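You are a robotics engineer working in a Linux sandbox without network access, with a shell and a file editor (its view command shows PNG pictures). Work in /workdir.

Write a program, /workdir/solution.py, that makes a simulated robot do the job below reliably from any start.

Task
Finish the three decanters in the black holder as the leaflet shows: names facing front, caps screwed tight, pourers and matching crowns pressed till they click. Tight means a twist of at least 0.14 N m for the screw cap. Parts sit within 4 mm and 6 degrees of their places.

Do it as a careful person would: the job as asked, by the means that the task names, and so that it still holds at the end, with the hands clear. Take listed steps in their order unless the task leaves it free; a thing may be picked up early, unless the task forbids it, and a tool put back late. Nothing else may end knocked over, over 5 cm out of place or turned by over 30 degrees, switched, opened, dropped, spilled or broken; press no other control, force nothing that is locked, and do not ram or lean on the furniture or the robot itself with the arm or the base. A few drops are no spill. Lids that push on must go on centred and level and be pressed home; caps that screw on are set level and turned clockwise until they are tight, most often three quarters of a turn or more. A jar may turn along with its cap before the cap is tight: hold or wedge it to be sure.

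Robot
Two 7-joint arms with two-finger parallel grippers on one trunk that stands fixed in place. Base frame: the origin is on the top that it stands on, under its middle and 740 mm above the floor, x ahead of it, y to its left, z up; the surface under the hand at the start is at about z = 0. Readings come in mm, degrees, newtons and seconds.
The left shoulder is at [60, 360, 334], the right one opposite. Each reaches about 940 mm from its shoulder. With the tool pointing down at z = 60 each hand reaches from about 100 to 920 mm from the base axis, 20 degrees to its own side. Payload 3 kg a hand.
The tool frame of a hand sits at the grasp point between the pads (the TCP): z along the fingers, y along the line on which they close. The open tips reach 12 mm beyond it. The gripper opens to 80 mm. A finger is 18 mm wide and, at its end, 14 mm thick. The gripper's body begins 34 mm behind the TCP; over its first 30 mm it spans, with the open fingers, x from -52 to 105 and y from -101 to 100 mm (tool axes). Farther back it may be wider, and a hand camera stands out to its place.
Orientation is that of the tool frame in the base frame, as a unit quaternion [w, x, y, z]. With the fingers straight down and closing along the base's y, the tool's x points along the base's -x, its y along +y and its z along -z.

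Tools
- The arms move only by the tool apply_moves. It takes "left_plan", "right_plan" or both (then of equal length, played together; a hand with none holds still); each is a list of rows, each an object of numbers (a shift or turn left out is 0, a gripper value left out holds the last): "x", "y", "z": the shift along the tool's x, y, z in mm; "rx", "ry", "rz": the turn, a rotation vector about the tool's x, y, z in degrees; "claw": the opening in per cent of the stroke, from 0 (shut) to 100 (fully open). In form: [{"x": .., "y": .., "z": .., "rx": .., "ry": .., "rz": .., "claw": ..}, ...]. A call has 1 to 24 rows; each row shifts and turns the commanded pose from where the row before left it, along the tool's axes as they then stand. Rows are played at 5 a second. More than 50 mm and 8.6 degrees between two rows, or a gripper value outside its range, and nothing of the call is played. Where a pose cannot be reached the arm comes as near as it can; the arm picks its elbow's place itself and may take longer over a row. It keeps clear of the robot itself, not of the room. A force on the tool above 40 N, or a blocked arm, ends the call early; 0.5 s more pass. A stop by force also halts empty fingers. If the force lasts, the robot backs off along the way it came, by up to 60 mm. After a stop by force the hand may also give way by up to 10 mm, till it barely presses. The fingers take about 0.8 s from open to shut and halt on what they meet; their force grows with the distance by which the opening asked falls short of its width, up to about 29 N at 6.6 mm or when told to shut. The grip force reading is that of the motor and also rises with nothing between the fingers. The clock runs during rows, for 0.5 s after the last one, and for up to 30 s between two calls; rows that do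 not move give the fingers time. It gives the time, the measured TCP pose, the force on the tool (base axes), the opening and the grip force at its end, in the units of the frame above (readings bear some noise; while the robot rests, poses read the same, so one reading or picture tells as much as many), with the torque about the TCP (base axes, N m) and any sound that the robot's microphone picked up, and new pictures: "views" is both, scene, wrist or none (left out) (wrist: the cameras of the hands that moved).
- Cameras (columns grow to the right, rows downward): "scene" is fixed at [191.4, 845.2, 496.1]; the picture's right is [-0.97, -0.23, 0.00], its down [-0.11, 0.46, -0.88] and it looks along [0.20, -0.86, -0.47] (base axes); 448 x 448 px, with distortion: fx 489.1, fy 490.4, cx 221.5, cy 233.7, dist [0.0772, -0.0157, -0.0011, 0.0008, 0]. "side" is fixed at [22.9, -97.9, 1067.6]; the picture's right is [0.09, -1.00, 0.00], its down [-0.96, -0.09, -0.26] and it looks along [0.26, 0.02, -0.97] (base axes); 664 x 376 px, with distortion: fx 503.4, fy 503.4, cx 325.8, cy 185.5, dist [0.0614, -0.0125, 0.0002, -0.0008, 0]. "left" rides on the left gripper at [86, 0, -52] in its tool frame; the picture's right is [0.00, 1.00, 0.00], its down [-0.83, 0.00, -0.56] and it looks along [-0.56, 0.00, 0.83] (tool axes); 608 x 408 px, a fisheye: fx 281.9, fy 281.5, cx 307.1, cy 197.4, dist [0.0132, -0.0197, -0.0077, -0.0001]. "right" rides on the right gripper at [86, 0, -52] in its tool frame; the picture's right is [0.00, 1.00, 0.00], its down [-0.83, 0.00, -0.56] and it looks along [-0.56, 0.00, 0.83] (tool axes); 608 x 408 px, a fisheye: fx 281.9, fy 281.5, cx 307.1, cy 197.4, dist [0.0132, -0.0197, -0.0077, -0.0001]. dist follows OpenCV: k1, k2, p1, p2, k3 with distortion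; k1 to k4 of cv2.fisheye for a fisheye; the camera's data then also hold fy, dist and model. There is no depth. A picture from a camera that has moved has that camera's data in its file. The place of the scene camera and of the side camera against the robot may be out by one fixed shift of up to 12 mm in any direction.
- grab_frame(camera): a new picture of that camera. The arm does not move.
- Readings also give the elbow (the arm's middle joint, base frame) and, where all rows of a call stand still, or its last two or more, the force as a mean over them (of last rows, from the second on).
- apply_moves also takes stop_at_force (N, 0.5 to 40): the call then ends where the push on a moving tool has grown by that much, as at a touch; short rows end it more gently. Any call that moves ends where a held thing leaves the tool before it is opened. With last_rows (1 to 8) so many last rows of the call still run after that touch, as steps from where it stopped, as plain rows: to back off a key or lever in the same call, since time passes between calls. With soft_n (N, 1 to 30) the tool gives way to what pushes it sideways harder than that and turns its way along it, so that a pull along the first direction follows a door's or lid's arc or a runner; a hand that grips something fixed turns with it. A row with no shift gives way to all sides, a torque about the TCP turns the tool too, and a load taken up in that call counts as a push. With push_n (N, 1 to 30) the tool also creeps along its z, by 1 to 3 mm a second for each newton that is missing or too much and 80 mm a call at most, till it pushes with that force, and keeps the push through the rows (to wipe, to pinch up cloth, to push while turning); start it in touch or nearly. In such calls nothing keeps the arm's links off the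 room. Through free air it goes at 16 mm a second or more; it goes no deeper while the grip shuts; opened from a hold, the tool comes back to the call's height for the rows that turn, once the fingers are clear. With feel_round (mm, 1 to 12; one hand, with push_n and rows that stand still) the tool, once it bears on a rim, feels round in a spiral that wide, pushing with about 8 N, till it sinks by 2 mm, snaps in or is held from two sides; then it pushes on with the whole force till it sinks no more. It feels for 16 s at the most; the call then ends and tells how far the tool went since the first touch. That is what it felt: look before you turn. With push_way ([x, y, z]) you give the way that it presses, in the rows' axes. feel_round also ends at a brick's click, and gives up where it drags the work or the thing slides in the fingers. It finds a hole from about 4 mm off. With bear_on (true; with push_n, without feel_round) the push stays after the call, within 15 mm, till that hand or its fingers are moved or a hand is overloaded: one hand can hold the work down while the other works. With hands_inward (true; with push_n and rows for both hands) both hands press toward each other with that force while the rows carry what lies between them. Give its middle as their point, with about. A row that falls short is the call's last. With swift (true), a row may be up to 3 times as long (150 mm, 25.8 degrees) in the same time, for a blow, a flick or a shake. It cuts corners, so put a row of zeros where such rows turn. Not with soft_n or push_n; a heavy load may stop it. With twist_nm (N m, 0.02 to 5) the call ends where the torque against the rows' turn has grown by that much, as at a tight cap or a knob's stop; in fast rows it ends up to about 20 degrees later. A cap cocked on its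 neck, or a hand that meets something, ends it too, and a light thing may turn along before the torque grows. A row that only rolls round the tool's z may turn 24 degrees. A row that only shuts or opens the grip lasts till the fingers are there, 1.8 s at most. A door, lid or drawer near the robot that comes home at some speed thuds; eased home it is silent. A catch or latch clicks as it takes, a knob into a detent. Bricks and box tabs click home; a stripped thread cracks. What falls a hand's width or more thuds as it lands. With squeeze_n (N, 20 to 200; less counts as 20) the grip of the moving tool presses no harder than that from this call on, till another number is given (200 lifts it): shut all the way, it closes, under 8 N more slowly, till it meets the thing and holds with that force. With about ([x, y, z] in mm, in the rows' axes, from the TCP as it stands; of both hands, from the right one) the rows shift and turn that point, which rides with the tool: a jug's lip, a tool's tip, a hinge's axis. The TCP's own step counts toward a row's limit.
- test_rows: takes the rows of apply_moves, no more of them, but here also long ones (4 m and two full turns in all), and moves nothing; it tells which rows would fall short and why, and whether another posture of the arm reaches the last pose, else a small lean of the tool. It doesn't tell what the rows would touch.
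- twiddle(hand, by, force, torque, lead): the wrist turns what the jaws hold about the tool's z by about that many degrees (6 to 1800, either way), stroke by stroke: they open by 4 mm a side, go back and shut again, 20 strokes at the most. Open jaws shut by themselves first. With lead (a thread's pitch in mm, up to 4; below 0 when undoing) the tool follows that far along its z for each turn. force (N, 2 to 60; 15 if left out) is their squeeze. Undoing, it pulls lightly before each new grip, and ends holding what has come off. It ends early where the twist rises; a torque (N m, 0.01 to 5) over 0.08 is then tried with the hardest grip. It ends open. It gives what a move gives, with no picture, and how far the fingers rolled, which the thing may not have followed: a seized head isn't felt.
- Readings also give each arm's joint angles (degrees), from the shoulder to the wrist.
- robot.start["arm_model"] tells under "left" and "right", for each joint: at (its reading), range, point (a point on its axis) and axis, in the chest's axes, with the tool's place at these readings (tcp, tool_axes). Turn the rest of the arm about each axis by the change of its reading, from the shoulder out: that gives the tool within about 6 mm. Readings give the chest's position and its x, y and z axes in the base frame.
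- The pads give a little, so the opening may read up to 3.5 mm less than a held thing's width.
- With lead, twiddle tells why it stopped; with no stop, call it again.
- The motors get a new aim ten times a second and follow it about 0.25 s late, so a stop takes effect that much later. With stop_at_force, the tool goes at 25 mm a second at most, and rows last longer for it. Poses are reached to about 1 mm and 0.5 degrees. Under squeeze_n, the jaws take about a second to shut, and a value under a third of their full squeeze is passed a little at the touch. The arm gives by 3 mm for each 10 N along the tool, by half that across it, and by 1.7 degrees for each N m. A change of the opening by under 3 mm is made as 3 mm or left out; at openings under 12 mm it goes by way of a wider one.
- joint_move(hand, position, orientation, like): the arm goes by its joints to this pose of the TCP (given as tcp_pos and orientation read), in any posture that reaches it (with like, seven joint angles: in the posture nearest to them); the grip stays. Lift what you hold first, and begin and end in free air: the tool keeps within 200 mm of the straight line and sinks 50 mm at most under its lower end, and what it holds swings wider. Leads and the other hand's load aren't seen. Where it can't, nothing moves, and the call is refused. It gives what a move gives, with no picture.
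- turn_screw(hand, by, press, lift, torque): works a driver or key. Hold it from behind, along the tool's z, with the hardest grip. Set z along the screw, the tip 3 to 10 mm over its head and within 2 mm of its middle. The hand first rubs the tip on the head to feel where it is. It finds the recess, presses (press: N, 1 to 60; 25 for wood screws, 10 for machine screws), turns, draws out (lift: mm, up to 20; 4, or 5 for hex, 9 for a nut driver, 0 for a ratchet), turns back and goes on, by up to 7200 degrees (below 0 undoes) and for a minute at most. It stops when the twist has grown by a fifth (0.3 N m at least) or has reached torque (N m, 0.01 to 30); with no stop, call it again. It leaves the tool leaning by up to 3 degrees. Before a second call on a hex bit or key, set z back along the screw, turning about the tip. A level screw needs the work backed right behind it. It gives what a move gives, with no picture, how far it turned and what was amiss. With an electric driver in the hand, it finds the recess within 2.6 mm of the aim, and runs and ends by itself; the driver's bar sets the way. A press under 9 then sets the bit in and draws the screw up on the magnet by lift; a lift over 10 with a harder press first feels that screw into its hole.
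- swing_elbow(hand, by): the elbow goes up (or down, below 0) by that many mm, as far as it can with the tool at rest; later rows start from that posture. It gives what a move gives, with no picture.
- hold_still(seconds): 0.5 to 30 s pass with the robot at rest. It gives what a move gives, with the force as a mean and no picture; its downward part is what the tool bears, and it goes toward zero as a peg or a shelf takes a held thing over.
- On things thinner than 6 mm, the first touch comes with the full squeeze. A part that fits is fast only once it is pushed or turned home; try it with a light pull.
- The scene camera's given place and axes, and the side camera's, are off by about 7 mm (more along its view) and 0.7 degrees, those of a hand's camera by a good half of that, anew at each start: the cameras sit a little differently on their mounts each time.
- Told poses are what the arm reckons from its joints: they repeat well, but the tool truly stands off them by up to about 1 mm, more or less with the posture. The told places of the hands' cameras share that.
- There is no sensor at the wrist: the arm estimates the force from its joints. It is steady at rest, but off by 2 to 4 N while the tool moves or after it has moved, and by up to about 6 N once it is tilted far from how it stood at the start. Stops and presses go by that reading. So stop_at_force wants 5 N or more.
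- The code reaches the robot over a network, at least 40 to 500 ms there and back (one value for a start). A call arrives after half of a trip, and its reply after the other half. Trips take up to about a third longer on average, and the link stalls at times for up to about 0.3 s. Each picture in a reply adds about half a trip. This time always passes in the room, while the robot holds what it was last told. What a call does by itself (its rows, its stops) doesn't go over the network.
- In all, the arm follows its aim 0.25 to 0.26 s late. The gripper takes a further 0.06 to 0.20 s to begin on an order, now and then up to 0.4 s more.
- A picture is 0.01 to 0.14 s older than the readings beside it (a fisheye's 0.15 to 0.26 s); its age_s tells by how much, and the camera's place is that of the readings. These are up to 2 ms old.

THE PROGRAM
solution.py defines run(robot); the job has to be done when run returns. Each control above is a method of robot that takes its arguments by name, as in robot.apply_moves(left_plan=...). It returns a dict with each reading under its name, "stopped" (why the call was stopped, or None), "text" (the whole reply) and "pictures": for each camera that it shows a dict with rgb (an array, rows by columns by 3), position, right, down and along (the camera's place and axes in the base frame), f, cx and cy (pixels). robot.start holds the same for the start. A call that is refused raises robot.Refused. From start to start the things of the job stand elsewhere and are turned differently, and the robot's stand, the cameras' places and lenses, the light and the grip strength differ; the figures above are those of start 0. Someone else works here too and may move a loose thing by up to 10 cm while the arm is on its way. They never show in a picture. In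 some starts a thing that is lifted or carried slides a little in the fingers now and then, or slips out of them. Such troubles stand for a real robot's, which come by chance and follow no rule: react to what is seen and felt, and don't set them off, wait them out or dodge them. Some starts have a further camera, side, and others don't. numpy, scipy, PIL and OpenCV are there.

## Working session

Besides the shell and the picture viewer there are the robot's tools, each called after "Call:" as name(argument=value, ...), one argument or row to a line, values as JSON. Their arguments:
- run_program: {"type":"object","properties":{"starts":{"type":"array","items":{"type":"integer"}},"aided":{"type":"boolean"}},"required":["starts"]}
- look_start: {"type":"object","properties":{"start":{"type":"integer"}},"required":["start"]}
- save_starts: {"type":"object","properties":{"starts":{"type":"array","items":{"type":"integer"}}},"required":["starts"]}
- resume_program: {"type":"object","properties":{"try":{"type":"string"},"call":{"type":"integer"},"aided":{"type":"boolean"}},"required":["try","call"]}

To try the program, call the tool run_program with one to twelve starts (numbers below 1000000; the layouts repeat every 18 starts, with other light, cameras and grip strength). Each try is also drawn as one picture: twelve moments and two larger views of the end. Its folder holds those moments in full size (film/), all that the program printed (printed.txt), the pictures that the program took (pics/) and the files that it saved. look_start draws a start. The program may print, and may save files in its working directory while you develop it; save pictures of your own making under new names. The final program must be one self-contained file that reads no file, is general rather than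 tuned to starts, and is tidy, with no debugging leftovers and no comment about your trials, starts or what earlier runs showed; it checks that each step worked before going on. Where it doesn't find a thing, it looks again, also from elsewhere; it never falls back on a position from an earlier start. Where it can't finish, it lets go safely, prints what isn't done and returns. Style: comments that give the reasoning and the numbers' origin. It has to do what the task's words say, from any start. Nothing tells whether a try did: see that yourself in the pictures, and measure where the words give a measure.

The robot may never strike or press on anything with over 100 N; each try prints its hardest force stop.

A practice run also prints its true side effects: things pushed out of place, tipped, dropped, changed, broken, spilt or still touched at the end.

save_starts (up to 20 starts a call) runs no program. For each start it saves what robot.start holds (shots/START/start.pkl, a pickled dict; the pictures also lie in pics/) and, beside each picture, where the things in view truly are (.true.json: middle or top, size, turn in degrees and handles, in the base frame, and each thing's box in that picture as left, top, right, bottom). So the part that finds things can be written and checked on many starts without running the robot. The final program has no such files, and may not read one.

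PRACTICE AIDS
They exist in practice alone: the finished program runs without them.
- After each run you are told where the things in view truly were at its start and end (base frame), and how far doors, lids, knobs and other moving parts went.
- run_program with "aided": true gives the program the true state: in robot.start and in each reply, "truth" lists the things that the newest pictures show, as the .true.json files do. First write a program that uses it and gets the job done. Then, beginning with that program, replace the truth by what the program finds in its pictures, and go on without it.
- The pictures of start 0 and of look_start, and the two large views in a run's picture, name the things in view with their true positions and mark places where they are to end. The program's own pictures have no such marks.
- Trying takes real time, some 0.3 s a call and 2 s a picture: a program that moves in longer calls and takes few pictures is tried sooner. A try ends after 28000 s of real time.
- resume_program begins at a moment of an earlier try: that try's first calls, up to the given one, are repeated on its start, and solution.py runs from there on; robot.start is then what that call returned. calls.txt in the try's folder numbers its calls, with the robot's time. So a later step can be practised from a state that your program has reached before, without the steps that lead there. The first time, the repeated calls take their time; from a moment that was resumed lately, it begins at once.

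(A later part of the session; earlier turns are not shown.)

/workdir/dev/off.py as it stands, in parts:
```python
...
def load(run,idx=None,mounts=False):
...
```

```bash
cd /workdir && cat src/c_vision.py
```

```text
# -------------------------------------------------------------------- vision

# How strongly a pixel has each colour. The channels are scaled so that the table is (1, 1, 1).
TONES = {
    'red': lambda r, g, b: np.minimum(r - g, r + b - 2 * g) / 2,
    'green': lambda r, g, b: g - np.maximum(r, b),
    'blue': lambda r, g, b: (b - np.maximum(r, g)) / 2,
    'gold': lambda r, g, b: np.minimum(r, g) - b + np.clip(g - 1.3, 0, 0.4),   # it may glare
    'wood': lambda r, g, b: r - b,
    'pale': lambda r, g, b: b - (r + g) / 2,
    'black': lambda r, g, b: 1 - (r + g + b) / 3,
}
# A pixel counts as having a colour if its tone passes this share of its brightness.
SHARES = {'red': 0.15, 'green': 0.2, 'blue': 0.15, 'gold': 0.25, 'wood': 0.3, 'pale': 0.05, 'black': 1.0}


class View:
    """One picture from a hand's fisheye camera."""

    def __init__(self, picture, arm):
        self.arm, self.tool, self.raw = arm, arm.pose, picture['rgb']
        self.told = frame(picture['position'], np.c_[picture['right'], picture['down'], picture['along']])
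        self.focal = np.array([picture['f'], picture['fy']])
        self.centre = np.array([picture['cx'], picture['cy']])
        self.angles = np.linspace(0, 1.25, 500)
        self.radii = self.angles * np.polyval([*picture['dist'][3::-1], 1], self.angles ** 2)
        self.tones = {}

        # The picture ends at a circle, and the hand's fingers and body hide a part of it.
        rows, columns = self.raw.shape[:2]
        pixels = np.mgrid[1:columns:3, 1:rows:3].T
        rays = self.rays(pixels.reshape(-1, 2))
        hand = Thing('hand', pose=arm.pose, pieces=[box(*b) for b in HAND_BOXES[:1] + finger_boxes(arm.width)])
        free = np.isinf(hand.crossed(self.eye, self.eye + rays, 1.5)).all(0) & (rays @ self.told[:3, 2] > 0.53)
        self.free = cv2.resize(free.reshape(pixels.shape[:2]).astype(np.uint8), (columns, rows),
                               interpolation=cv2.INTER_NEAREST) > 0
        self.free[:3] = self.free[-3:] = self.free[:, :3] = self.free[:, -3:] = False

        # Exposure and colour cast vary: most of what lies below the hand is table.
        below = self.raw[1::3, 1::3].reshape(-1, 3)[free & (rays[:, 2] < -0.6)].astype(np.float32) + 1
        light = below.mean(1)
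        table = below[(light > 0.6 * np.percentile(light, 75)) & (below.min(1) > 0.5 * below.max(1))]
        self.white = np.median(table / table.mean(1, keepdims=True), axis=0) * np.median(table.mean(1))

    @property
    def camera(self):
        return self.told @ self.arm.mount

    @property
    def eye(self):
        return self.camera[:3, 3]

    def project(self, points, camera=None):
        local = carried(inverse(self.camera if camera is None else camera), points)
        across = np.hypot(local[..., 0], local[..., 1]) + 1e-9
        radius = np.interp(np.arctan2(across, local[..., 2]), self.angles, self.radii)
        return self.centre + self.focal * local[..., :2] * (radius / across)[..., None]

    def rays(self, pixels):
        flat = (pixels - self.centre) / self.focal
        angle = np.interp(np.linalg.norm(flat, axis=-1), self.radii, self.angles)[..., None]
        return np.concatenate([unit(flat) * np.sin(angle), np.cos(angle)], -1) @ self.camera[:3, :3].T

    def tone(self, colour):
        """The colour's strength in each pixel, and whether it is enough to count."""
        if colour not in self.tones:
            rgb = cv2.GaussianBlur(self.raw / self.white.astype(np.float32), (0, 0), 0.6)
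            tone = TONES[colour](*np.moveaxis(rgb, 2, 0))
            self.tones[colour] = tone, tone > SHARES[colour] * np.clip(rgb.mean(2), 0.3, 1.0)
        return self.tones[colour]

    @staticmethod
    def sample(image, pixels, smooth=0):
        return ndimage.map_coordinates(image, [pixels[..., 1], pixels[..., 0]], order=smooth, mode='nearest')

    def shows(self, points, others=()):
        """Which points are in the picture and hidden neither by the hand nor by other things."""
        seen = self.sample(self.free, self.project(points))
        for thing in others:
            towards = thing.middle - self.eye
            if (np.linalg.norm(np.cross(unit(points - self.eye), towards), axis=1) < thing.size + 3).any():
                seen &= (thing.crossed(self.eye, points, 1.5) > 1).all(0)
        return seen

    def outline(self, thing, others=()):
        """Visible points on a thing's outline, their pixels, and the outward normals there."""
        ahead = unit(thing.middle - self.eye)
        right = unit(np.cross(ahead, [0.31, 0.57, 0.76]))   # any direction off the line of sight
        axes = np.array([right, np.cross(ahead, right), ahead])
        points, tangents = [], []
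        for index, piece in enumerate(thing.pieces[:TRACED.get(thing.kind)]):
            corners = carried(thing.pose, piece)
            local = (corners - self.eye) @ axes.T
            flat = (local[:, :2] / np.maximum(local[:, 2:], 1) * self.focal).astype(np.float32)
            loop = cv2.convexHull(flat, returnPoints=False)[:, 0]
            loop = np.r_[loop, loop[0]]
            run = np.r_[0, np.cumsum(np.linalg.norm(np.diff(flat[loop], axis=0), axis=1))]
            marks = np.linspace(0, run[-1], int(np.clip(run[-1] / 3, 24, 200)), endpoint=False)
            on = np.stack([np.interp(marks, run, corners[loop, k]) for k in range(3)], 1)
            along = np.diff(corners[loop], axis=0)[np.searchsorted(run, marks, 'right') - 1]
            clear = np.isinf(np.delete(thing.crossed(self.eye, on, 0.7), index, axis=0)).all(0)
            points.append(on[clear])
            tangents.append(unit(along[clear]))
        points, tangents = np.vstack(points), np.vstack(tangents)
        seen = self.shows(points, others)
        pixels = self.project(points[seen])
        along = unit(self.project(points[seen] + 0.1 * tangents[seen]) - pixels)
        return points[seen], pixels, np.c_[along[:, 1], -along[:, 0]]

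    def edges(self, thing, others, reach):
        """Where the thing really ends, within `reach` pixels of its expected outline.

        The cameras smear colour over a few pixels but keep brightness sharp. So the colour has
        to fade across an edge, and the step in brightness then places it. Returns outline
        points, edge pixels, normals and weights.
        """
        points, pixels, normals = self.outline(thing, others)
        steps = np.arange(-reach - 3, reach + 3.1, 0.5)
        line = pixels[:, None] + steps[:, None] * normals[:, None]
        sideways = np.c_[-normals[:, 1], normals[:, 0]][:, None]
        tone, dark = (np.mean([self.sample(self.tone(colour)[0], line + k * sideways, 1) for k in (-1, 0, 1)], 0)
                      for colour in (thing.colour, 'black'))
        fall, contrast = (ndimage.gaussian_filter1d(profile, 1.0, axis=1, order=1)[:, 5:-5]
                          for profile in (-tone, dark))
        fades = np.clip(np.minimum(tone[:, :-10], tone[:, :-10] - tone[:, 10:]) / 0.1, 0, 1)
        strength = np.abs(contrast) + np.maximum(fall, 0)
        trust = strength * fades * self.sample(self.free, line[:, 10:]) * np.exp(-0.3 * (steps[5:-5] / reach) ** 2)
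        peaks = (strength[:, 1:-1] >= strength[:, :-2]) & (strength[:, 1:-1] > strength[:, 2:])
        best = np.argmax(trust[:, 1:-1] * peaks, axis=1) + 1
        each = np.arange(len(best))
        before, peak, after = (strength[each, best + k] for k in (-1, 0, 1))
        offset = steps[best + 5] + 0.25 * (before - after) / np.minimum(before - 2 * peak + after, -1e-6)
        weight = np.clip(trust[each, best] / 0.06, 0, 1) * peaks[each, best - 1]
        good = weight > 0.15
        return points[good], (pixels + offset[:, None] * normals)[good], normals[good], weight[good]


# Only a decanter's body is coloured; its neck is clear glass.
TRACED = {'decanter': 1}


def fit(thing, views, sway, others=(), reaches=(6, 3, 2), mounts=()):
    """Move a thing until its outline lies on the edges in the views.

    `sway` says how far it may plausibly be off, along and about its own axes (0: not at all).
    The camera mounts of the arms in `mounts` are adjusted along with it. Returns the number
    of edge points that agree with the result to within a pixel.
    """
    start, mounted = thing.pose, [arm.mount for arm in mounts]
    scale = np.r_[sway, [6, 6, 6, 1, 1, 1] * len(mounts), 0.15].astype(float)
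    state, loose = np.zeros(len(scale)), np.flatnonzero(scale)

    def apply(values):
        thing.pose = start @ nudge(values[:6])
        for k, arm in enumerate(mounts):
            arm.mount = mounted[k] @ nudge(values[6 * k + 6:6 * k + 12])

    def misses(values):
        apply(values)
        return np.concatenate([((view.project(carried(thing.pose, points)) - pixels) * normals).sum(1)
                               for view, points, pixels, normals in found]) - values[-1]

    for reach in reaches:
        found, trust = [], []
        for view in views:
            points, pixels, normals, weight = view.edges(thing, others, reach)
            found.append((view, carried(inverse(thing.pose), points), pixels, normals))
            trust.append(weight)
        miss = misses(state)
        slopes = np.stack([(misses(state + 0.02 * np.eye(len(state))[k]) - miss) / 0.02 for k in loose], 1)
        step = np.zeros(len(loose))
        for spread in np.geomspace(reach, max(0.4, reach / 6), 6):   # ever less heed for stray edges
            weight = np.concatenate(trust) / (1 + ((miss + slopes @ step) / spread) ** 2)
            step = -np.linalg.solve(slopes.T * weight @ slopes + np.diag(scale[loose] ** -2),
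                                    slopes.T @ (weight * miss) + state[loose] / scale[loose] ** 2)
        state[loose] += step
        miss = misses(state)
    thing.miss = miss; thing.bias = state[-1]  #DBG
    thing.found = found  #DBG
    return int((np.abs(miss) < 1).sum())


# The table as a map with 4 mm cells, over all that the arms reach.
MAP = np.stack(np.meshgrid(np.arange(-40, 700, 4.0), np.arange(-640, 660, 4.0), indexing='ij'), -1)


def find_slab(views, colour, height, inner, outer, yaws):
    """The best pose for a coloured rectangle on the table, and how well it matches (up to 1).

    `inner` and `outer` are (x from, x to, half width): the colour is in the first and
    not in the rest of the second.
    """
    points = np.dstack([MAP, np.full(MAP.shape[:2], height)])
    votes, counts = 0.0, 1e-3
    for view in views:
        pixels = view.project(points)
        seen = view.sample(view.free, pixels)
        votes, counts = votes + (view.sample(view.tone(colour)[1], pixels) & seen), counts + seen
    share = (votes / counts).astype(np.float32)
    cells = np.stack(np.meshgrid(*[np.arange(-260, 261, 4.0)] * 2, indexing='ij'), -1)
    best = (-1, None)
    for yaw in yaws:
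        x, y = np.moveaxis(cells @ spin(Z, yaw)[:2, :2], 2, 0)
        within, around = ((x > a) & (x < b) & (np.abs(y) < half) for a, b, half in (inner, outer))
        around &= ~within
        match = cv2.filter2D(share, -1, within / within.sum() - around / around.sum(),
                             borderType=cv2.BORDER_REPLICATE)
        if match.max() > best[0]:
            best = (match.max(), frame([*MAP.reshape(-1, 2)[match.argmax()], 0], spin(Z, yaw)))
    return best[1], float(best[0])


def likeness(thing, views, others=()):
    """How well the thing's colour fills its outline and stops there: 1 at best, None if unseen."""
    scores, weights = [], []
    for view in views:
        points, pixels, normals = view.outline(thing, others)
        middle, range_ = view.project(thing.middle), np.linalg.norm(thing.middle - view.eye)
        if len(points) < 10 or np.linalg.norm(normals.mean(0)) > 0.7:   # only one side shows
            continue
        has = view.tone(thing.colour)[1]
        inward = (0.17,) if thing.kind == 'collar' else (0.17, 0.4)     # a collar is a ring
        inside = np.mean([view.sample(has, pixels + (middle - pixels) * f) for f in inward])
        outside = view.sample(has, pixels + normals * (2 + 3 * view.focal[0] / range_)).mean()
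        scores.append(inside - outside)
        weights.append(len(points) / range_)
    return float(np.average(scores, weights=weights)) if scores else None


def blob_spots(thing, views):
    """Places on the table where a patch of the thing's colour and about its size was seen."""
    spots = []
    height = thing.middle[2]
    for view in views:
        mask = (view.tone(thing.colour)[1] & view.free).astype(np.uint8)
        _, _, stats, centres = cv2.connectedComponentsWithStats(mask)
        for area, ray in zip(stats[1:, cv2.CC_STAT_AREA], view.rays(centres[1:])):
            range_ = (height - view.eye[2]) / min(ray[2], -1e-3)
            spot = (view.eye + range_ * ray)[:2]
            share = area / (np.pi * (thing.size * view.focal[0] / range_) ** 2)
            if 0.12 < share < 1.5 and (spot > MAP[0, 0]).all() and (spot < MAP[-1, -1]).all():
                spots.append(spot)
    groups = []
    for spot in spots:
        group = next((g for g in groups if np.linalg.norm(g[0] - spot) < 0.4 * thing.size), None)
        if group is None:
            groups.append([spot])
        else:
            group.append(spot)
    return [np.median(group, axis=0) for group in groups]


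def search(kind, colour, views, others):
    """Free-standing things of a kind in the views, as (likeness, thing), the best first."""
    square = kind == 'decanter'
    found = []
    for spot in blob_spots(Thing(kind, colour), views):
        thing = Thing(kind, colour, frame([*spot, 0]))
        if clearance(thing.middle[None], 0, others) < 4 or (likeness(thing, views, others) or 0) < 0.1:
            continue
        tries = []
        for yaw in (0, 30, 60) if square else (0,):
            thing = Thing(kind, colour, frame([*spot, 0], spin(Z, yaw)))
            agreeing = fit(thing, views, (15, 15, 0, 0, 0, 20 * square), others, (14, 8, 4, 2))
            tries.append((agreeing, thing))
        thing = max(tries, key=lambda pair: pair[0])[1]
        found.append((likeness(thing, views, others) or 0, thing))
    return sorted(found, key=lambda pair: -pair[0])


def name_evidence(decanter, views, others):
    """Above 0 if the name is on the decanter's x faces, below 0 if on its y faces; 1 is ample.

    The name runs in gold down the middle of two opposite faces. From 39 to 55 mm above the
    foot the other two are plain. The strips beside the name show the bare glass for comparison.
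    """
    evidence = 0.0
    for view, quarter in itertools.product(views, range(4)):
        face = decanter.pose @ frame(turn=spin(Z, 90 * quarter))
        strips = [carried(face, box([26], across, np.arange(39, 56, 2)))
                  for across in (np.arange(-7, 8, 2), (-18, -16, 16, 18))]
        sight = view.eye - strips[0].mean(0)
        facing = unit(sight) @ face[:3, 0]
        if facing < 0.25 or not view.shows(np.vstack(strips), others).all():
            continue
        tone, has = view.tone(decanter.colour)
        middle, bare = (view.project(strip) for strip in strips)
        if view.sample(has, bare).mean() > 0.8:
            kept = view.sample(tone, middle, 1).mean() / view.sample(tone, bare, 1).mean()
            named = np.clip((0.77 - kept) / 0.2, -1, 1)
            decanter.log = getattr(decanter, 'log', []) + [(quarter, round(float(kept), 2), round(float(facing), 2))]  #DBG
            evidence += named * (-1) ** quarter * facing * 400 / max(np.linalg.norm(sight), 250)
    return evidence
```

```bash
cd /workdir && cat dev/off.py dev/truth.py dev/vu.py tmp/h.py tmp/mv.py dev/e11.py; ls runs; ls runs/014_start0
```

```text
# offline harness: loads the source without the debug hooks
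import pickle,glob,sys,time,re
sys.path.insert(0,'/workdir/dev')
from truth import truth
from vu import mont
for f in sorted(glob.glob('/workdir/src/[a-y]_*.py')): exec(compile(open(f).read(),f,'exec'))
class FA: pass
def load(run,idx=None,mounts=False):
    arms={s:FA() for s in ('left','right')}
    for s,a in arms.items(): a.mount=np.eye(4); a.side=s
    V=[]
    for f in sorted(glob.glob(f'/workdir/runs/{run}/v*.pkl')):
        if idx and int(f[-7:-4]) not in idx: continue
        d=pickle.load(open(f,'rb')); a=arms[d['side']]; a.pose=d['pose']; a.width=d['width']
        if mounts: a.mount=d['mount']
        v=View(d['pic'],a); v.truth=d['truth']; v.n=int(f[-7:-4]); V.append(v)
    return arms,V
def six(T): return np.r_[T[:3,3],turn_vector(T[:3,:3])].round(2).tolist()
def drawfit(thing,k=0,scale=3,pad=12):
    view,pts,e,n=thing.found[k]
    if not len(e): return np.zeros((10,10,3),np.uint8)
    p=view.project(carried(thing.pose,pts)); o=view.outline(thing)[1]
    al=np.vstack([e,o]); lo=np.maximum(al.min(0).astype(int)-pad,0); hi=al.max(0).astype(int)+pad
    im=cv2.resize(view.raw[lo[1]:hi[1],lo[0]:hi[0]],None,fx=scale,fy=scale,interpolation=cv2.INTER_CUBIC)
    for q in o: cv2.circle(im,tuple(((q-lo+.5)*scale).astype(int)),0,(255,255,255))
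    for a,b,nn in zip(e,p,n):
        x=(a-b)@nn; cv2.line(im,tuple(((b-lo+.5)*scale).astype(int)),tuple(((b+nn*x*3-lo+.5)*scale).astype(int)),(255,0,255) if abs(x)>.7 else (0,255,255))
    return im[::-1,::-1]
import json,glob,numpy as np
def truth(s):
    out=[]
    for f in sorted(glob.glob(f'/workdir/shots/{s%18}/pics/*.true.json')):
        d=json.load(open(f)); d=d if isinstance(d,list) else d.get('things',d)
        for t in d:
            if not any(o['name']==t['name'] and np.linalg.norm(np.subtract(o['centre'],t['centre']))<5 for o in out): out.append(t)
    return out
import numpy as np, cv2, pickle, json, sys, os
def loadpic(path):
    if path.endswith('.pkl'):
        r=pickle.load(open(path,'rb')); return list(r['pictures'].values())[0]
    p=json.load(open(path[:-4]+'.json'))
    p={k:(np.array(v) if isinstance(v,list) else v) for k,v in p.items()}
    p['rgb']=cv2.imread(path)[:,:,::-1].copy(); return p
def project(p,X):
    d=np.asarray(X,float)-p['position']
    x,y,z=d@p['right'],d@p['down'],d@p['along']
    k=p['dist']
    if p['model']=='fisheye':
        r=np.hypot(x,y); t=np.arctan2(r,z); t2=t*t
        td=t*(1+t2*(k[0]+t2*(k[1]+t2*(k[2]+t2*k[3])))); s=td/np.maximum(r,1e-9)
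        return np.stack([p['cx']+p['f']*x*s,p['cy']+p['fy']*y*s],-1)
    a,b=x/z,y/z; r2=a*a+b*b; g=1+r2*(k[0]+r2*(k[1]+r2*k[4]))
    return np.stack([p['cx']+p['f']*(a*g+2*k[2]*a*b+k[3]*(r2+2*a*a)),p['cy']+p['fy']*(b*g+k[2]*(r2+2*b*b)+2*k[3]*a*b)],-1)
def plane(p,o,u,v,w,h,s):
    a,b=np.meshgrid((np.arange(int(w*s))+.5)/s,(np.arange(int(h*s))+.5)/s)
    X=np.array(o,float)+a[...,None]*np.array(u,float)+b[...,None]*np.array(v,float)
    uv=project(p,X).astype(np.float32)
    return cv2.remap(p['rgb'],uv[...,0],uv[...,1],cv2.INTER_CUBIC)
def mont(ims,cols,out,scale=1):
    ims=[cv2.resize(i,None,fx=scale,fy=scale,interpolation=cv2.INTER_CUBIC) if scale!=1 else i for i in ims]
    h=max(i.shape[0] for i in ims); w=max(i.shape[1] for i in ims)
    ims=[cv2.copyMakeBorder(np.ascontiguousarray(i),0,h-i.shape[0],0,w-i.shape[1],0) for i in ims]
    while len(ims)%cols: ims.append(np.zeros_like(ims[0]))
    cv2.imwrite(out,np.vstack([np.hstack(ims[i:i+cols]) for i in range(0,len(ims),cols)])[:,:,::-1])
exec(open('dev/off.py').read())
cal=pickle.load(open('tmp/cal.pkl','rb'))
NM={'decanter':'%s decanter','crown':'%s crown','cap':'screw cap','collar':'neck collar'}
K={0:[],1:[]}
for s in (0,1,2,3,5,6,7,8,9):
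    arms,V=load(f'014_start{s}'); arms['left'].mount,arms['right'].mount,hp,kp,lp=cal[s]; T=truth(s)
    others=[Thing('holder','black',hp),Thing('rack','wood',kp),Thing('leaflet','pale',lp)]; t0=time.time(); out=''
    for kind,cols,n in (('decanter',('red','blue','green'),1),('crown',('red','blue','green'),1),('cap',('gold',),3),('collar',('gold',),3)):
        for c in cols:
            F=search(kind,c,V,others); keep=[]; rej=0
            for sc,t in F:
                if len(keep)<n and all(apart(t.pose,k.pose)>25 for k in keep):
                    keep.append(t); nm=NM[kind].replace('%s',c); tt=min([x for x in T if x['name']==nm],key=lambda x:np.linalg.norm(np.array(x['centre'][:2])-t.pose[:2,3])); e=t.pose[:2,3]-tt['centre'][:2]
                    out+=f' {kind[:3]}{c[0]} {sc:.2f}({e[0]:.0f},{e[1]:.0f})'
                    if kind=='decanter':
                        ev=name_evidence(t,V,others); yaw=six(t.pose)[5]+(90 if ev>0 else 0); out+=f'y{(yaw-tt["yaw"]+90)%180-90:.1f}e{abs(ev):.1f}'
                        for q,k,f in t.log: K[int((q%2==0)==(ev>0))].append(k)
                elif all(apart(t.pose,k.pose)>25 for k in keep): rej=max(rej,sc)
            if rej>.25: out+=f' REJ{rej:.2f}'
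            others+=keep
    print(s,round(time.time()-t0,1),out)
for k in K: print(k,np.percentile(K[k],[0,2,10,50,90,98,100]))
import sys,pickle; sys.path.insert(0,'dev')
from vu import mont
# usage: mv.py scale cols run:idx,idx ...
sc=float(sys.argv[1]); cols=int(sys.argv[2]); ims=[]
for a in sys.argv[3:]:
    r,ix=a.split(':')
    for i in ix.split(','): ims.append(pickle.load(open(f'runs/{r}/v{int(i):03d}.pkl','rb'))['pic']['rgb'][::-1,::-1])
mont(ims,cols,'tmp/a.png',sc)
class View:
    def __init__(s, *a): pass
def run(robot):
    pickle.dump(robot.start, open('start.pkl', 'wb'))
    arms = [Arm(robot, 'left'), Arm(robot, 'right')]
    def to(a, x, y, z, yaw, lean):
        a.swing(a.chain.easiest(frame((x, y, z), tool_turn(yaw, lean))))
    for a in arms: a.glide(raised(a.aim, 420 - a.aim[2, 3]))
    to(arms[1], 420, -380, 600, 0, 0)
    for a in arms:
        s = a.outward
        for p in [(400, 330 * s, 400, 0, -25), (330, 170 * s, 420, 0, -30), (330, 0, 400, 0, 0)]:
            to(a, *p); a.look()
        for yaw in (30, -60, -150, -240):
            to(a, 310, 0, 230, yaw * s, 0); a.look()
        to(a, 330, 0, 400, 0, 0)
        to(a, 420, 380 * s, 600, 0, 0)
002_start4
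003_start4
004_start4
005_start4
006_start4
007_start4
008_start4
009_start4
010_start4
011_start4
012_start4
013_start4
014_start0
014_start1
014_start2
014_start3
014_start5
014_start6
014_start7
014_start8
014_start9
calls.txt
film
film.png
pics
printed.txt
solution.py
start.pkl
v001.pkl
v002.pkl
v003.pkl
v004.pkl
v005.pkl
v006.pkl
v007.pkl
v008.pkl
v009.pkl
v010.pkl
v011.pkl
v012.pkl
v013.pkl
v014.pkl
```

```bash
cd /workdir && cat tmp/tr.py && python3 tmp/tr.py | head -80; cat dev/e9.py
```

```text
import json,glob
for i in range(18):
    T={}
    for f in glob.glob(f'shots/{i}/pics/*.true.json'):
        for t in json.load(open(f))['things']:
            T[(t['name'],tuple(t['centre']))]=t
    print(i,len(T),'; '.join(f"{k[0].replace('decanter','d').replace('neck ','').replace('screw ','')} {int(k[1][0])},{int(k[1][1])}"+(f"@{int(T[k]['yaw'])}" if 'decanter' in k[0] else '') for k in sorted(T)))
0 16 blue crown 430,-475; blue d 176,243@-12; d leaflet 550,49@-89; green crown 470,-256; green d 405,116@-102; collar 360,-102; collar 374,415; collar 391,21; pourer 245,-425; pourer 245,-370; pourer 245,-315; red crown 522,-319; red d 372,328@-131; cap 353,-362; cap 364,-455; cap 369,-262
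1 16 blue crown 451,-349; blue d 215,341@-175; d leaflet 610,46@-88; green crown 410,-156; green d 378,324@-103; collar 369,153; collar 429,35; collar 444,-46; pourer 245,-325; pourer 245,-270; pourer 245,-215; red crown 415,-243; red d 314,480@-46; cap 321,-280; cap 321,-206; cap 332,-407
2 16 blue crown 486,-385; blue d 226,191@-46; d leaflet 617,-75@-90; green crown 474,-195; green d 451,232@-112; collar 388,-38; collar 394,135; collar 468,2; pourer 245,-425; pourer 245,-370; pourer 245,-315; red crown 403,-344; red d 308,299@-79; cap 344,-297; cap 383,-425; cap 408,-241
3 16 blue crown 498,-328; blue d 175,235@-15; d leaflet 608,-14@-89; green crown 430,-132; green d 483,259@-116; collar 403,340; collar 437,51; collar 448,-38; pourer 245,-325; pourer 245,-270; pourer 245,-215; red crown 398,-266; red d 275,476@93; cap 320,-215; cap 341,-279; cap 418,-333
4 16 blue crown 445,-353; blue d 385,235@3; d leaflet 620,8@-89; green crown 475,-148; green d 312,347@-39; collar 379,69; collar 452,179; collar 496,271; pourer 245,-325; pourer 245,-270; pourer 245,-215; red crown 442,-261; red d 476,349@-70; cap 337,-167; cap 367,-373; cap 376,-292
5 16 blue crown 505,-340; blue d 185,179@-17; d leaflet 555,94@-87; green crown 369,-245; green d 381,234@55; collar 193,-19; collar 200,-248; collar 209,-154; pourer 245,-425; pourer 245,-370; pourer 245,-315; red crown 505,-245; red d 433,359@-107; cap 342,-311; cap 403,-393; cap 467,-453
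6 16 blue crown 483,-393; blue d 191,234@-1; d leaflet 617,80@-86; green crown 448,-196; green d 313,253@-108; collar 160,-51; collar 210,-169; collar 397,-5; pourer 245,-375; pourer 245,-320; pourer 245,-265; red crown 494,-278; red d 371,422@-81; cap 333,-343; cap 363,-290; cap 368,-227
7 16 blue crown 446,-435; blue d 165,219@-161; d leaflet 594,26@-87; green crown 400,-160; green d 392,224@-120; collar 137,32; collar 406,-261; collar 428,36; pourer 245,-425; pourer 245,-370; pourer 245,-315; red crown 495,-254; red d 302,339@-68; cap 318,-308; cap 376,-336; cap 434,-372
8 16 blue crown 489,-429; blue d 166,237@-19; d leaflet 628,-26@-89; green crown 396,-168; green d 401,191@-138; collar 168,94; collar 178,-94; collar 513,-316; pourer 245,-425; pourer 245,-370; pourer 245,-315; red crown 420,-341; red d 367,371@-81; cap 308,-377; cap 352,-443; cap 356,-282
9 16 blue crown 471,-382; blue d 226,334@176; d leaflet 628,167@-89; green crown 427,-38; green d 307,311@-127; collar 54,151; collar 199,-54; collar 437,76; pourer 245,-325; pourer 245,-270; pourer 245,-215; red crown 480,-245; red d 472,418@-88; cap 350,-261; cap 417,-299; cap 427,-156
10 16 blue crown 421,-340; blue d 135,228@-47; d leaflet 576,-29@-88; green crown 429,-201; green d 342,274@-69; collar 175,-243; collar 178,-6; collar 400,124; pourer 245,-425; pourer 245,-370; pourer 245,-315; red crown 499,-358; red d 530,292@1; cap 316,-279; cap 338,-363; cap 426,-449
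11 16 blue crown 438,-381; blue d 195,176@-59; d leaflet 597,41@-90; green crown 432,-303; green d 323,204@-105; collar 180,43; collar 424,64; collar 446,-189; pourer 245,-425; pourer 245,-370; pourer 245,-315; red crown 498,-343; red d 481,305@-57; cap 298,-509; cap 334,-315; cap 339,-394
12 16 blue crown 432,-428; blue d 155,180@174; d leaflet 630,-20@-90; green crown 388,-228; green d 422,217@-109; collar 180,-144; collar 366,22; collar 491,4; pourer 245,-425; pourer 245,-370; pourer 245,-315; red crown 542,-337; red d 371,303@44; cap 315,-451; cap 333,-335; cap 391,-329
13 16 blue crown 437,-433; blue d 288,210@-39; d leaflet 606,-52@-96; green crown 425,-138; green d 380,198@-102; collar 409,99; collar 424,-3; collar 504,259; pourer 245,-425; pourer 245,-370; pourer 245,-315; red crown 463,-348; red d 323,309@-41; cap 277,-494; cap 356,-382; cap 426,-274
14 16 blue crown 448,-371; blue d 138,196@1; d leaflet 598,120@-97; green crown 410,-186; green d 412,251@-96; collar 342,339; collar 403,147; collar 533,-187; pourer 245,-325; pourer 245,-270; pourer 245,-215; red crown 420,-255; red d 363,442@168; cap 325,-199; cap 334,-259; cap 342,-346
15 16 blue crown 398,-319; blue d 214,361@16; d leaflet 623,51@-89; green crown 472,-104; green d 306,358@-14; collar 167,-99; collar 430,117; collar 455,-1; pourer 245,-325; pourer 245,-270; pourer 245,-215; red crown 498,-270; red d 437,379@-60; cap 318,-350; cap 340,-261; cap 373,-173
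16 16 blue crown 486,-401; blue d 140,209@-12; d leaflet 600,10@-86; green crown 395,-328; green d 431,145@-92; collar 172,116; collar 402,-69; collar 525,312; pourer 245,-425; pourer 245,-370; pourer 245,-315; red crown 505,-292; red d 371,308@-60; cap 333,-381; cap 375,-211; cap 400,-450
17 16 blue crown 538,-322; blue d 284,341@139; d leaflet 610,91@-86; green crown 411,-213; green d 401,314@93; collar 191,220; collar 201,138; collar 404,174; pourer 245,-325; pourer 245,-270; pourer 245,-215; red crown 488,-230; red d 488,428@-104; cap 315,-366; cap 318,-168; cap 400,-316
def feel(h, P, z0, depth, offs, name, push):
    for o in offs:
        p = [P[0] + o[0], P[1] + o[1], z0]
        h.go([p[0], p[1], z0 + 12]); h.go(p, step=4)
        p0 = h.p.copy()
        h.go(h.p + [0, 0, -depth], step=5, stop_at_force=6)
        print(name, o, 'to', (h.mp[:2] - P).round(1), 'z', h.mp[2], 'F', h.F, h.rep.get('heard'), h.w)
        h.play([{}] * 4, push_n=push, feel_round=4); h.log('feel'); print('   ', h.rep['stopped'])
        t = wtruth(h, name, 'x')
        if h.rep.get('heard'): return
        h.sync(); h.go(h.p + [0, 0, 8]); h.log('up'); h.sync(); h.go([h.p[0], h.p[1], z0], step=15); h.log('up')
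def run(robot):
    L, R = Hand(robot, 'left'), Hand(robot, 'right')
    P = np.array([295.7, 59.6])
    L.go([245.7, -215.2, 200], ori(-90)); L.go([245.7, -215.2, 60], claw=45)
    L.go([245.7, -215.2, 29], step=20); exact(L, [245.7, -215.2, 29]); grip(L, 0)
    if L.w > 26: return
    dz(L, 20); dz(L, 150, 40)
    L.go([*P, 199], ori(0)); L.go([*P, 180])
    feel(L, P, 178, 22, [(2.5, 0), (0, 3), (-2, -2), (-3, 1)], 'pourer', 8)
    L.go([*P, 178]); dz(L, -25, 5, stop_at_force=6)
    L.play([{}] * 6, push_n=26); L.log('push')
    grip(L, 60); L.sync(); dz(L, 50, 30); L.sync(); wtruth(L, 'pourer', 'p5')
    L.go([337.7, -167, 220], ori(-90)); L.go([337.7, -167, 80]); L.go(); t = wtruth(L, 'screw cap', 's0')
    p = [t['centre'][0] + .7, t['centre'][1], 28]
    L.go(p, step=20); exact(L, p); grip(L, 0); dz(L, 20); dz(L, 160, 40)
    L.go([*P, 208], ori(30)); L.go([*P, 196])
    feel(L, P, 192, 38, [(3, 0), (-2, 2.5), (-3, -1)], 'screw cap', 8)
```

View /workdir/start0/pics/000_side.png

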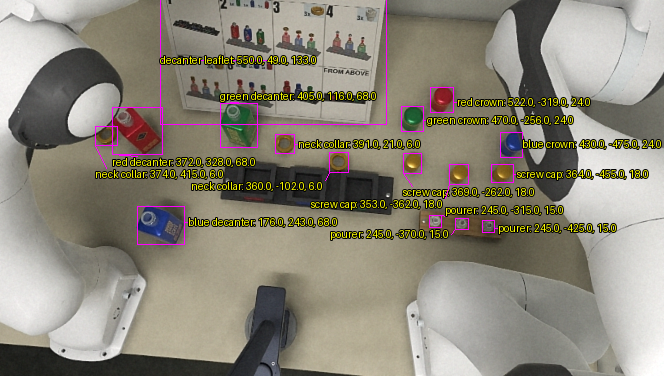

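```bash
cd /workdir && python3 - <<'E'
import pickle,json
d=json.load(open('shots/4/pics/000_side.true.json'))
print({k:v for k,v in d.items() if k!='things'})
for t in d['things'][:3]: print(t)
s=pickle.load(open('runs/014_start0/start.pkl','rb'))
print([k for k in s])
print(s['arm_model']['left']['range'])
import glob
for i in range(18):
    s=pickle.load(open(f'shots/{i}/start.pkl','rb'))
    print(i,s['left_tcp_pos'],s['right_tcp_pos'],s['left_orientation'],s['right_orientation'],list(s['pictures']),s.get('head pan, tilt'), s['chest position'])
E
tail -30 runs/013_start4/printed.txt | cut -c1-260; ls runs/013_start4
```

```text
{'time_s': 0.0}
{'name': 'red decanter', 'centre': [476.0, 349.0, 68.0], 'size': [52.0, 52.0, 136.0], 'yaw': -70.0, 'tilt': 0, 'foot_top_z': [0.0, 136.0], 'box': [184, 139, 218, 177]}
{'name': 'neck collar', 'centre': [496.0, 271.0, 6.0], 'size': [42.0, 42.0, 12.0], 'yaw': -127.0, 'tilt': 0, 'foot_top_z': [0.0, 12.0], 'box': [227, 152, 243, 167]}
{'name': 'blue decanter', 'centre': [385.0, 235.0, 68.0], 'size': [52.0, 52.0, 136.0], 'yaw': 3.0, 'tilt': 0, 'foot_top_z': [0.0, 136.0], 'box': [228, 169, 256, 206]}
['stopped', 'text', 'time', 'left_tcp_pos', 'left_orientation', 'left_contact_force', 'left_torque', 'left_gripper_width', 'left_grasp_force', 'left_joint angles', 'left_elbow', 'right_tcp_pos', 'right_orientation', 'right_contact_force', 'right_torque', 'right_gripper_width', 'right_grasp_force', 'right_joint angles', 'right_elbow', 'chest position', 'chest axes', 'truth', 'pictures', 'arm_model']
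[[-164.0, 164.0], [-99.0, 99.0], [-164.0, 164.0], [6.0, 174.0], [-164.0, 164.0], [-33.0, 179.0], [-209.0, 119.0]]
0 [668.9, 6.3, 265.7] [415.9, -402.9, 354.3] [0.0, 0.0, 1.0, 0.0] [0.0, 0.0, 1.0, 0.0] ['scene', 'right', 'left', 'side'] None [0.1, -0.0, 333.9]
1 [616.7, 196.5, 296.5] [441.9, -323.9, 256.7] [-0.001, 0.001, 1.0, 0.0] [0.0, 0.0, 1.0, 0.0] ['scene', 'right', 'left', 'side'] [5.9, 63.3] [-0.2, 0.1, 333.9]
2 [612.2, -0.8, 303.6] [422.2, -501.3, 355.0] [0.0, 0.0, 1.0, 0.0] [-0.001, -0.001, 1.0, 0.0] ['scene', 'right', 'left', 'side'] None [-0.1, 0.1, 333.9]
3 [664.0, 183.5, 346.7] [523.7, -334.7, 251.8] [0.0, 0.0, 1.0, 0.0] [0.0, 0.0, 1.0, 0.0] ['scene', 'right', 'left', 'side'] None [-0.0, -0.2, 333.9]
4 [605.2, 169.1, 355.4] [603.2, -274.3, 276.8] [0.0, 0.0, 1.0, 0.0] [0.0, 0.0, 1.0, 0.0] ['scene', 'right', 'left', 'side'] None [0.0, 0.1, 334.2]
5 [545.2, -48.0, 346.1] [322.2, -461.1, 303.6] [0.0, 0.0, 1.0, 0.0] [0.0, -0.001, 1.0, 0.0] ['scene', 'right', 'left', 'side'] None [0.0, -0.1, 333.9]
6 [647.8, -1.4, 322.4] [473.0, -428.0, 346.1] [0.0, 0.0, 1.0, 0.0] [0.0, 0.0, 1.0, 0.0] ['scene', 'right', 'left', 'side'] [1.6, 64.3] [-0.0, -0.0, 333.9]
7 [548.9, -108.3, 290.6] [445.4, -502.9, 326.9] [0.0, 0.0, 1.0, 0.0] [0.0, 0.0, 1.0, 0.0] ['scene', 'right', 'left', 'side'] None [0.1, 0.1, 333.7]
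8 [485.4, -3.6, 297.7] [326.5, -430.9, 343.8] [0.0, 0.0, 1.0, 0.0] [0.0, -0.001, 1.0, -0.003] ['scene', 'right', 'left', 'side'] [-0.7, 64.5] [0.1, 0.1, 334.1]
9 [630.4, 119.9, 347.8] [505.8, -441.4, 276.6] [0.0, 0.0, 1.0, 0.0] [0.0, -0.002, 1.0, 0.0] ['scene', 'right', 'left', 'side'] [2.7, 63.2] [-0.1, -0.0, 333.8]
10 [678.6, 23.5, 312.2] [419.3, -417.2, 260.7] [0.0, 0.0, 1.0, -0.001] [0.001, -0.001, 1.0, -0.001] ['scene', 'right', 'left', 'side'] None [-0.1, 0.1, 334.0]
11 [535.9, -19.8, 286.9] [345.6, -436.3, 327.7] [0.0, 0.0, 1.0, 0.0] [-0.001, 0.0, 1.0, 0.0] ['scene', 'right', 'left', 'side'] None [0.0, -0.1, 334.0]
12 [549.7, -106.9, 285.2] [364.4, -447.9, 312.3] [0.0, 0.0, 1.0, 0.0] [0.0, 0.0, 1.0, 0.0] ['scene', 'right', 'left', 'side'] [-7.4, 64.0] [-0.0, 0.1, 334.0]
13 [598.7, -37.2, 251.7] [441.4, -435.8, 343.1] [0.001, 0.001, 1.0, 0.001] [0.0, 0.0, 1.0, 0.0] ['scene', 'right', 'left', 'side'] None [0.0, 0.1, 334.1]
14 [546.2, 136.4, 254.3] [435.3, -301.3, 259.9] [0.0, 0.0, 1.0, 0.0] [0.0, 0.0, 1.0, 0.0] ['scene', 'right', 'left', 'side'] None [0.1, -0.1, 334.1]
15 [549.9, 103.0, 250.5] [441.3, -415.3, 348.5] [-0.001, 0.003, 1.0, 0.002] [0.001, -0.001, 1.0, 0.0] ['scene', 'right', 'left', 'side'] None [0.0, -0.0, 333.8]
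16 [523.3, -31.4, 266.8] [454.9, -493.9, 302.4] [0.0, 0.0, 1.0, 0.0] [0.0, 0.0, 1.0, 0.0] ['scene', 'right', 'left', 'side'] None [0.0, 0.1, 333.9]
17 [581.7, 240.3, 247.0] [486.2, -219.8, 315.5] [0.0, 0.001, 1.0, 0.0] [0.0, 0.0, 1.0, 0.0] ['scene', 'right', 'left', 'side'] None [0.0, -0.1, 334.0]
jmove like [   3.  -37.   -6.  153.   54.   76. -112.] maxdj 121.0 dt 4.8
 r t 4.8 cmd [ 400. -230.  400.] at [ 399.5 -229.9  400. ] F [-1.1  1.3 -1.4] T [ 0.39 -0.06 -0.25] w 80.1 0.1  
jmove like [  1. -31.  26. 147.  15.  62.  17.] maxdj 53.0 dt 5.8
 l t 7.0 cmd [400. 170. 330.] at [400.  170.3 330.4] F [ 1.6 -1.   0.3] T [0.17 0.12 0.03] w 80.1 0.1  
jmove like [  1. -31.  26. 147.  15.  62. 107.] maxdj 90.0 dt 2.9
 l t 10.7 cmd [400. 170. 330.] at [400.3 170.2 329.9] F [ 1.7 -0.1  0.6] T [0.05 0.23 0.04] w 80.1 0.1  
jmove like [  1. -31.  26. 147.  15.  62. -73.] maxdj 179.0 dt 5.1
 l t 16.6 cmd [400. 170. 330.] at [400.2 169.7 329.4] F [ 0.9 -0.1  1.1] T [ 0.09  0.11 -0.06] w 80.1 0.0  
calls.txt
film
film.png
h0.pkl
h1.pkl
h2.pkl
pics
printed.txt
solution.py
start.pkl
```

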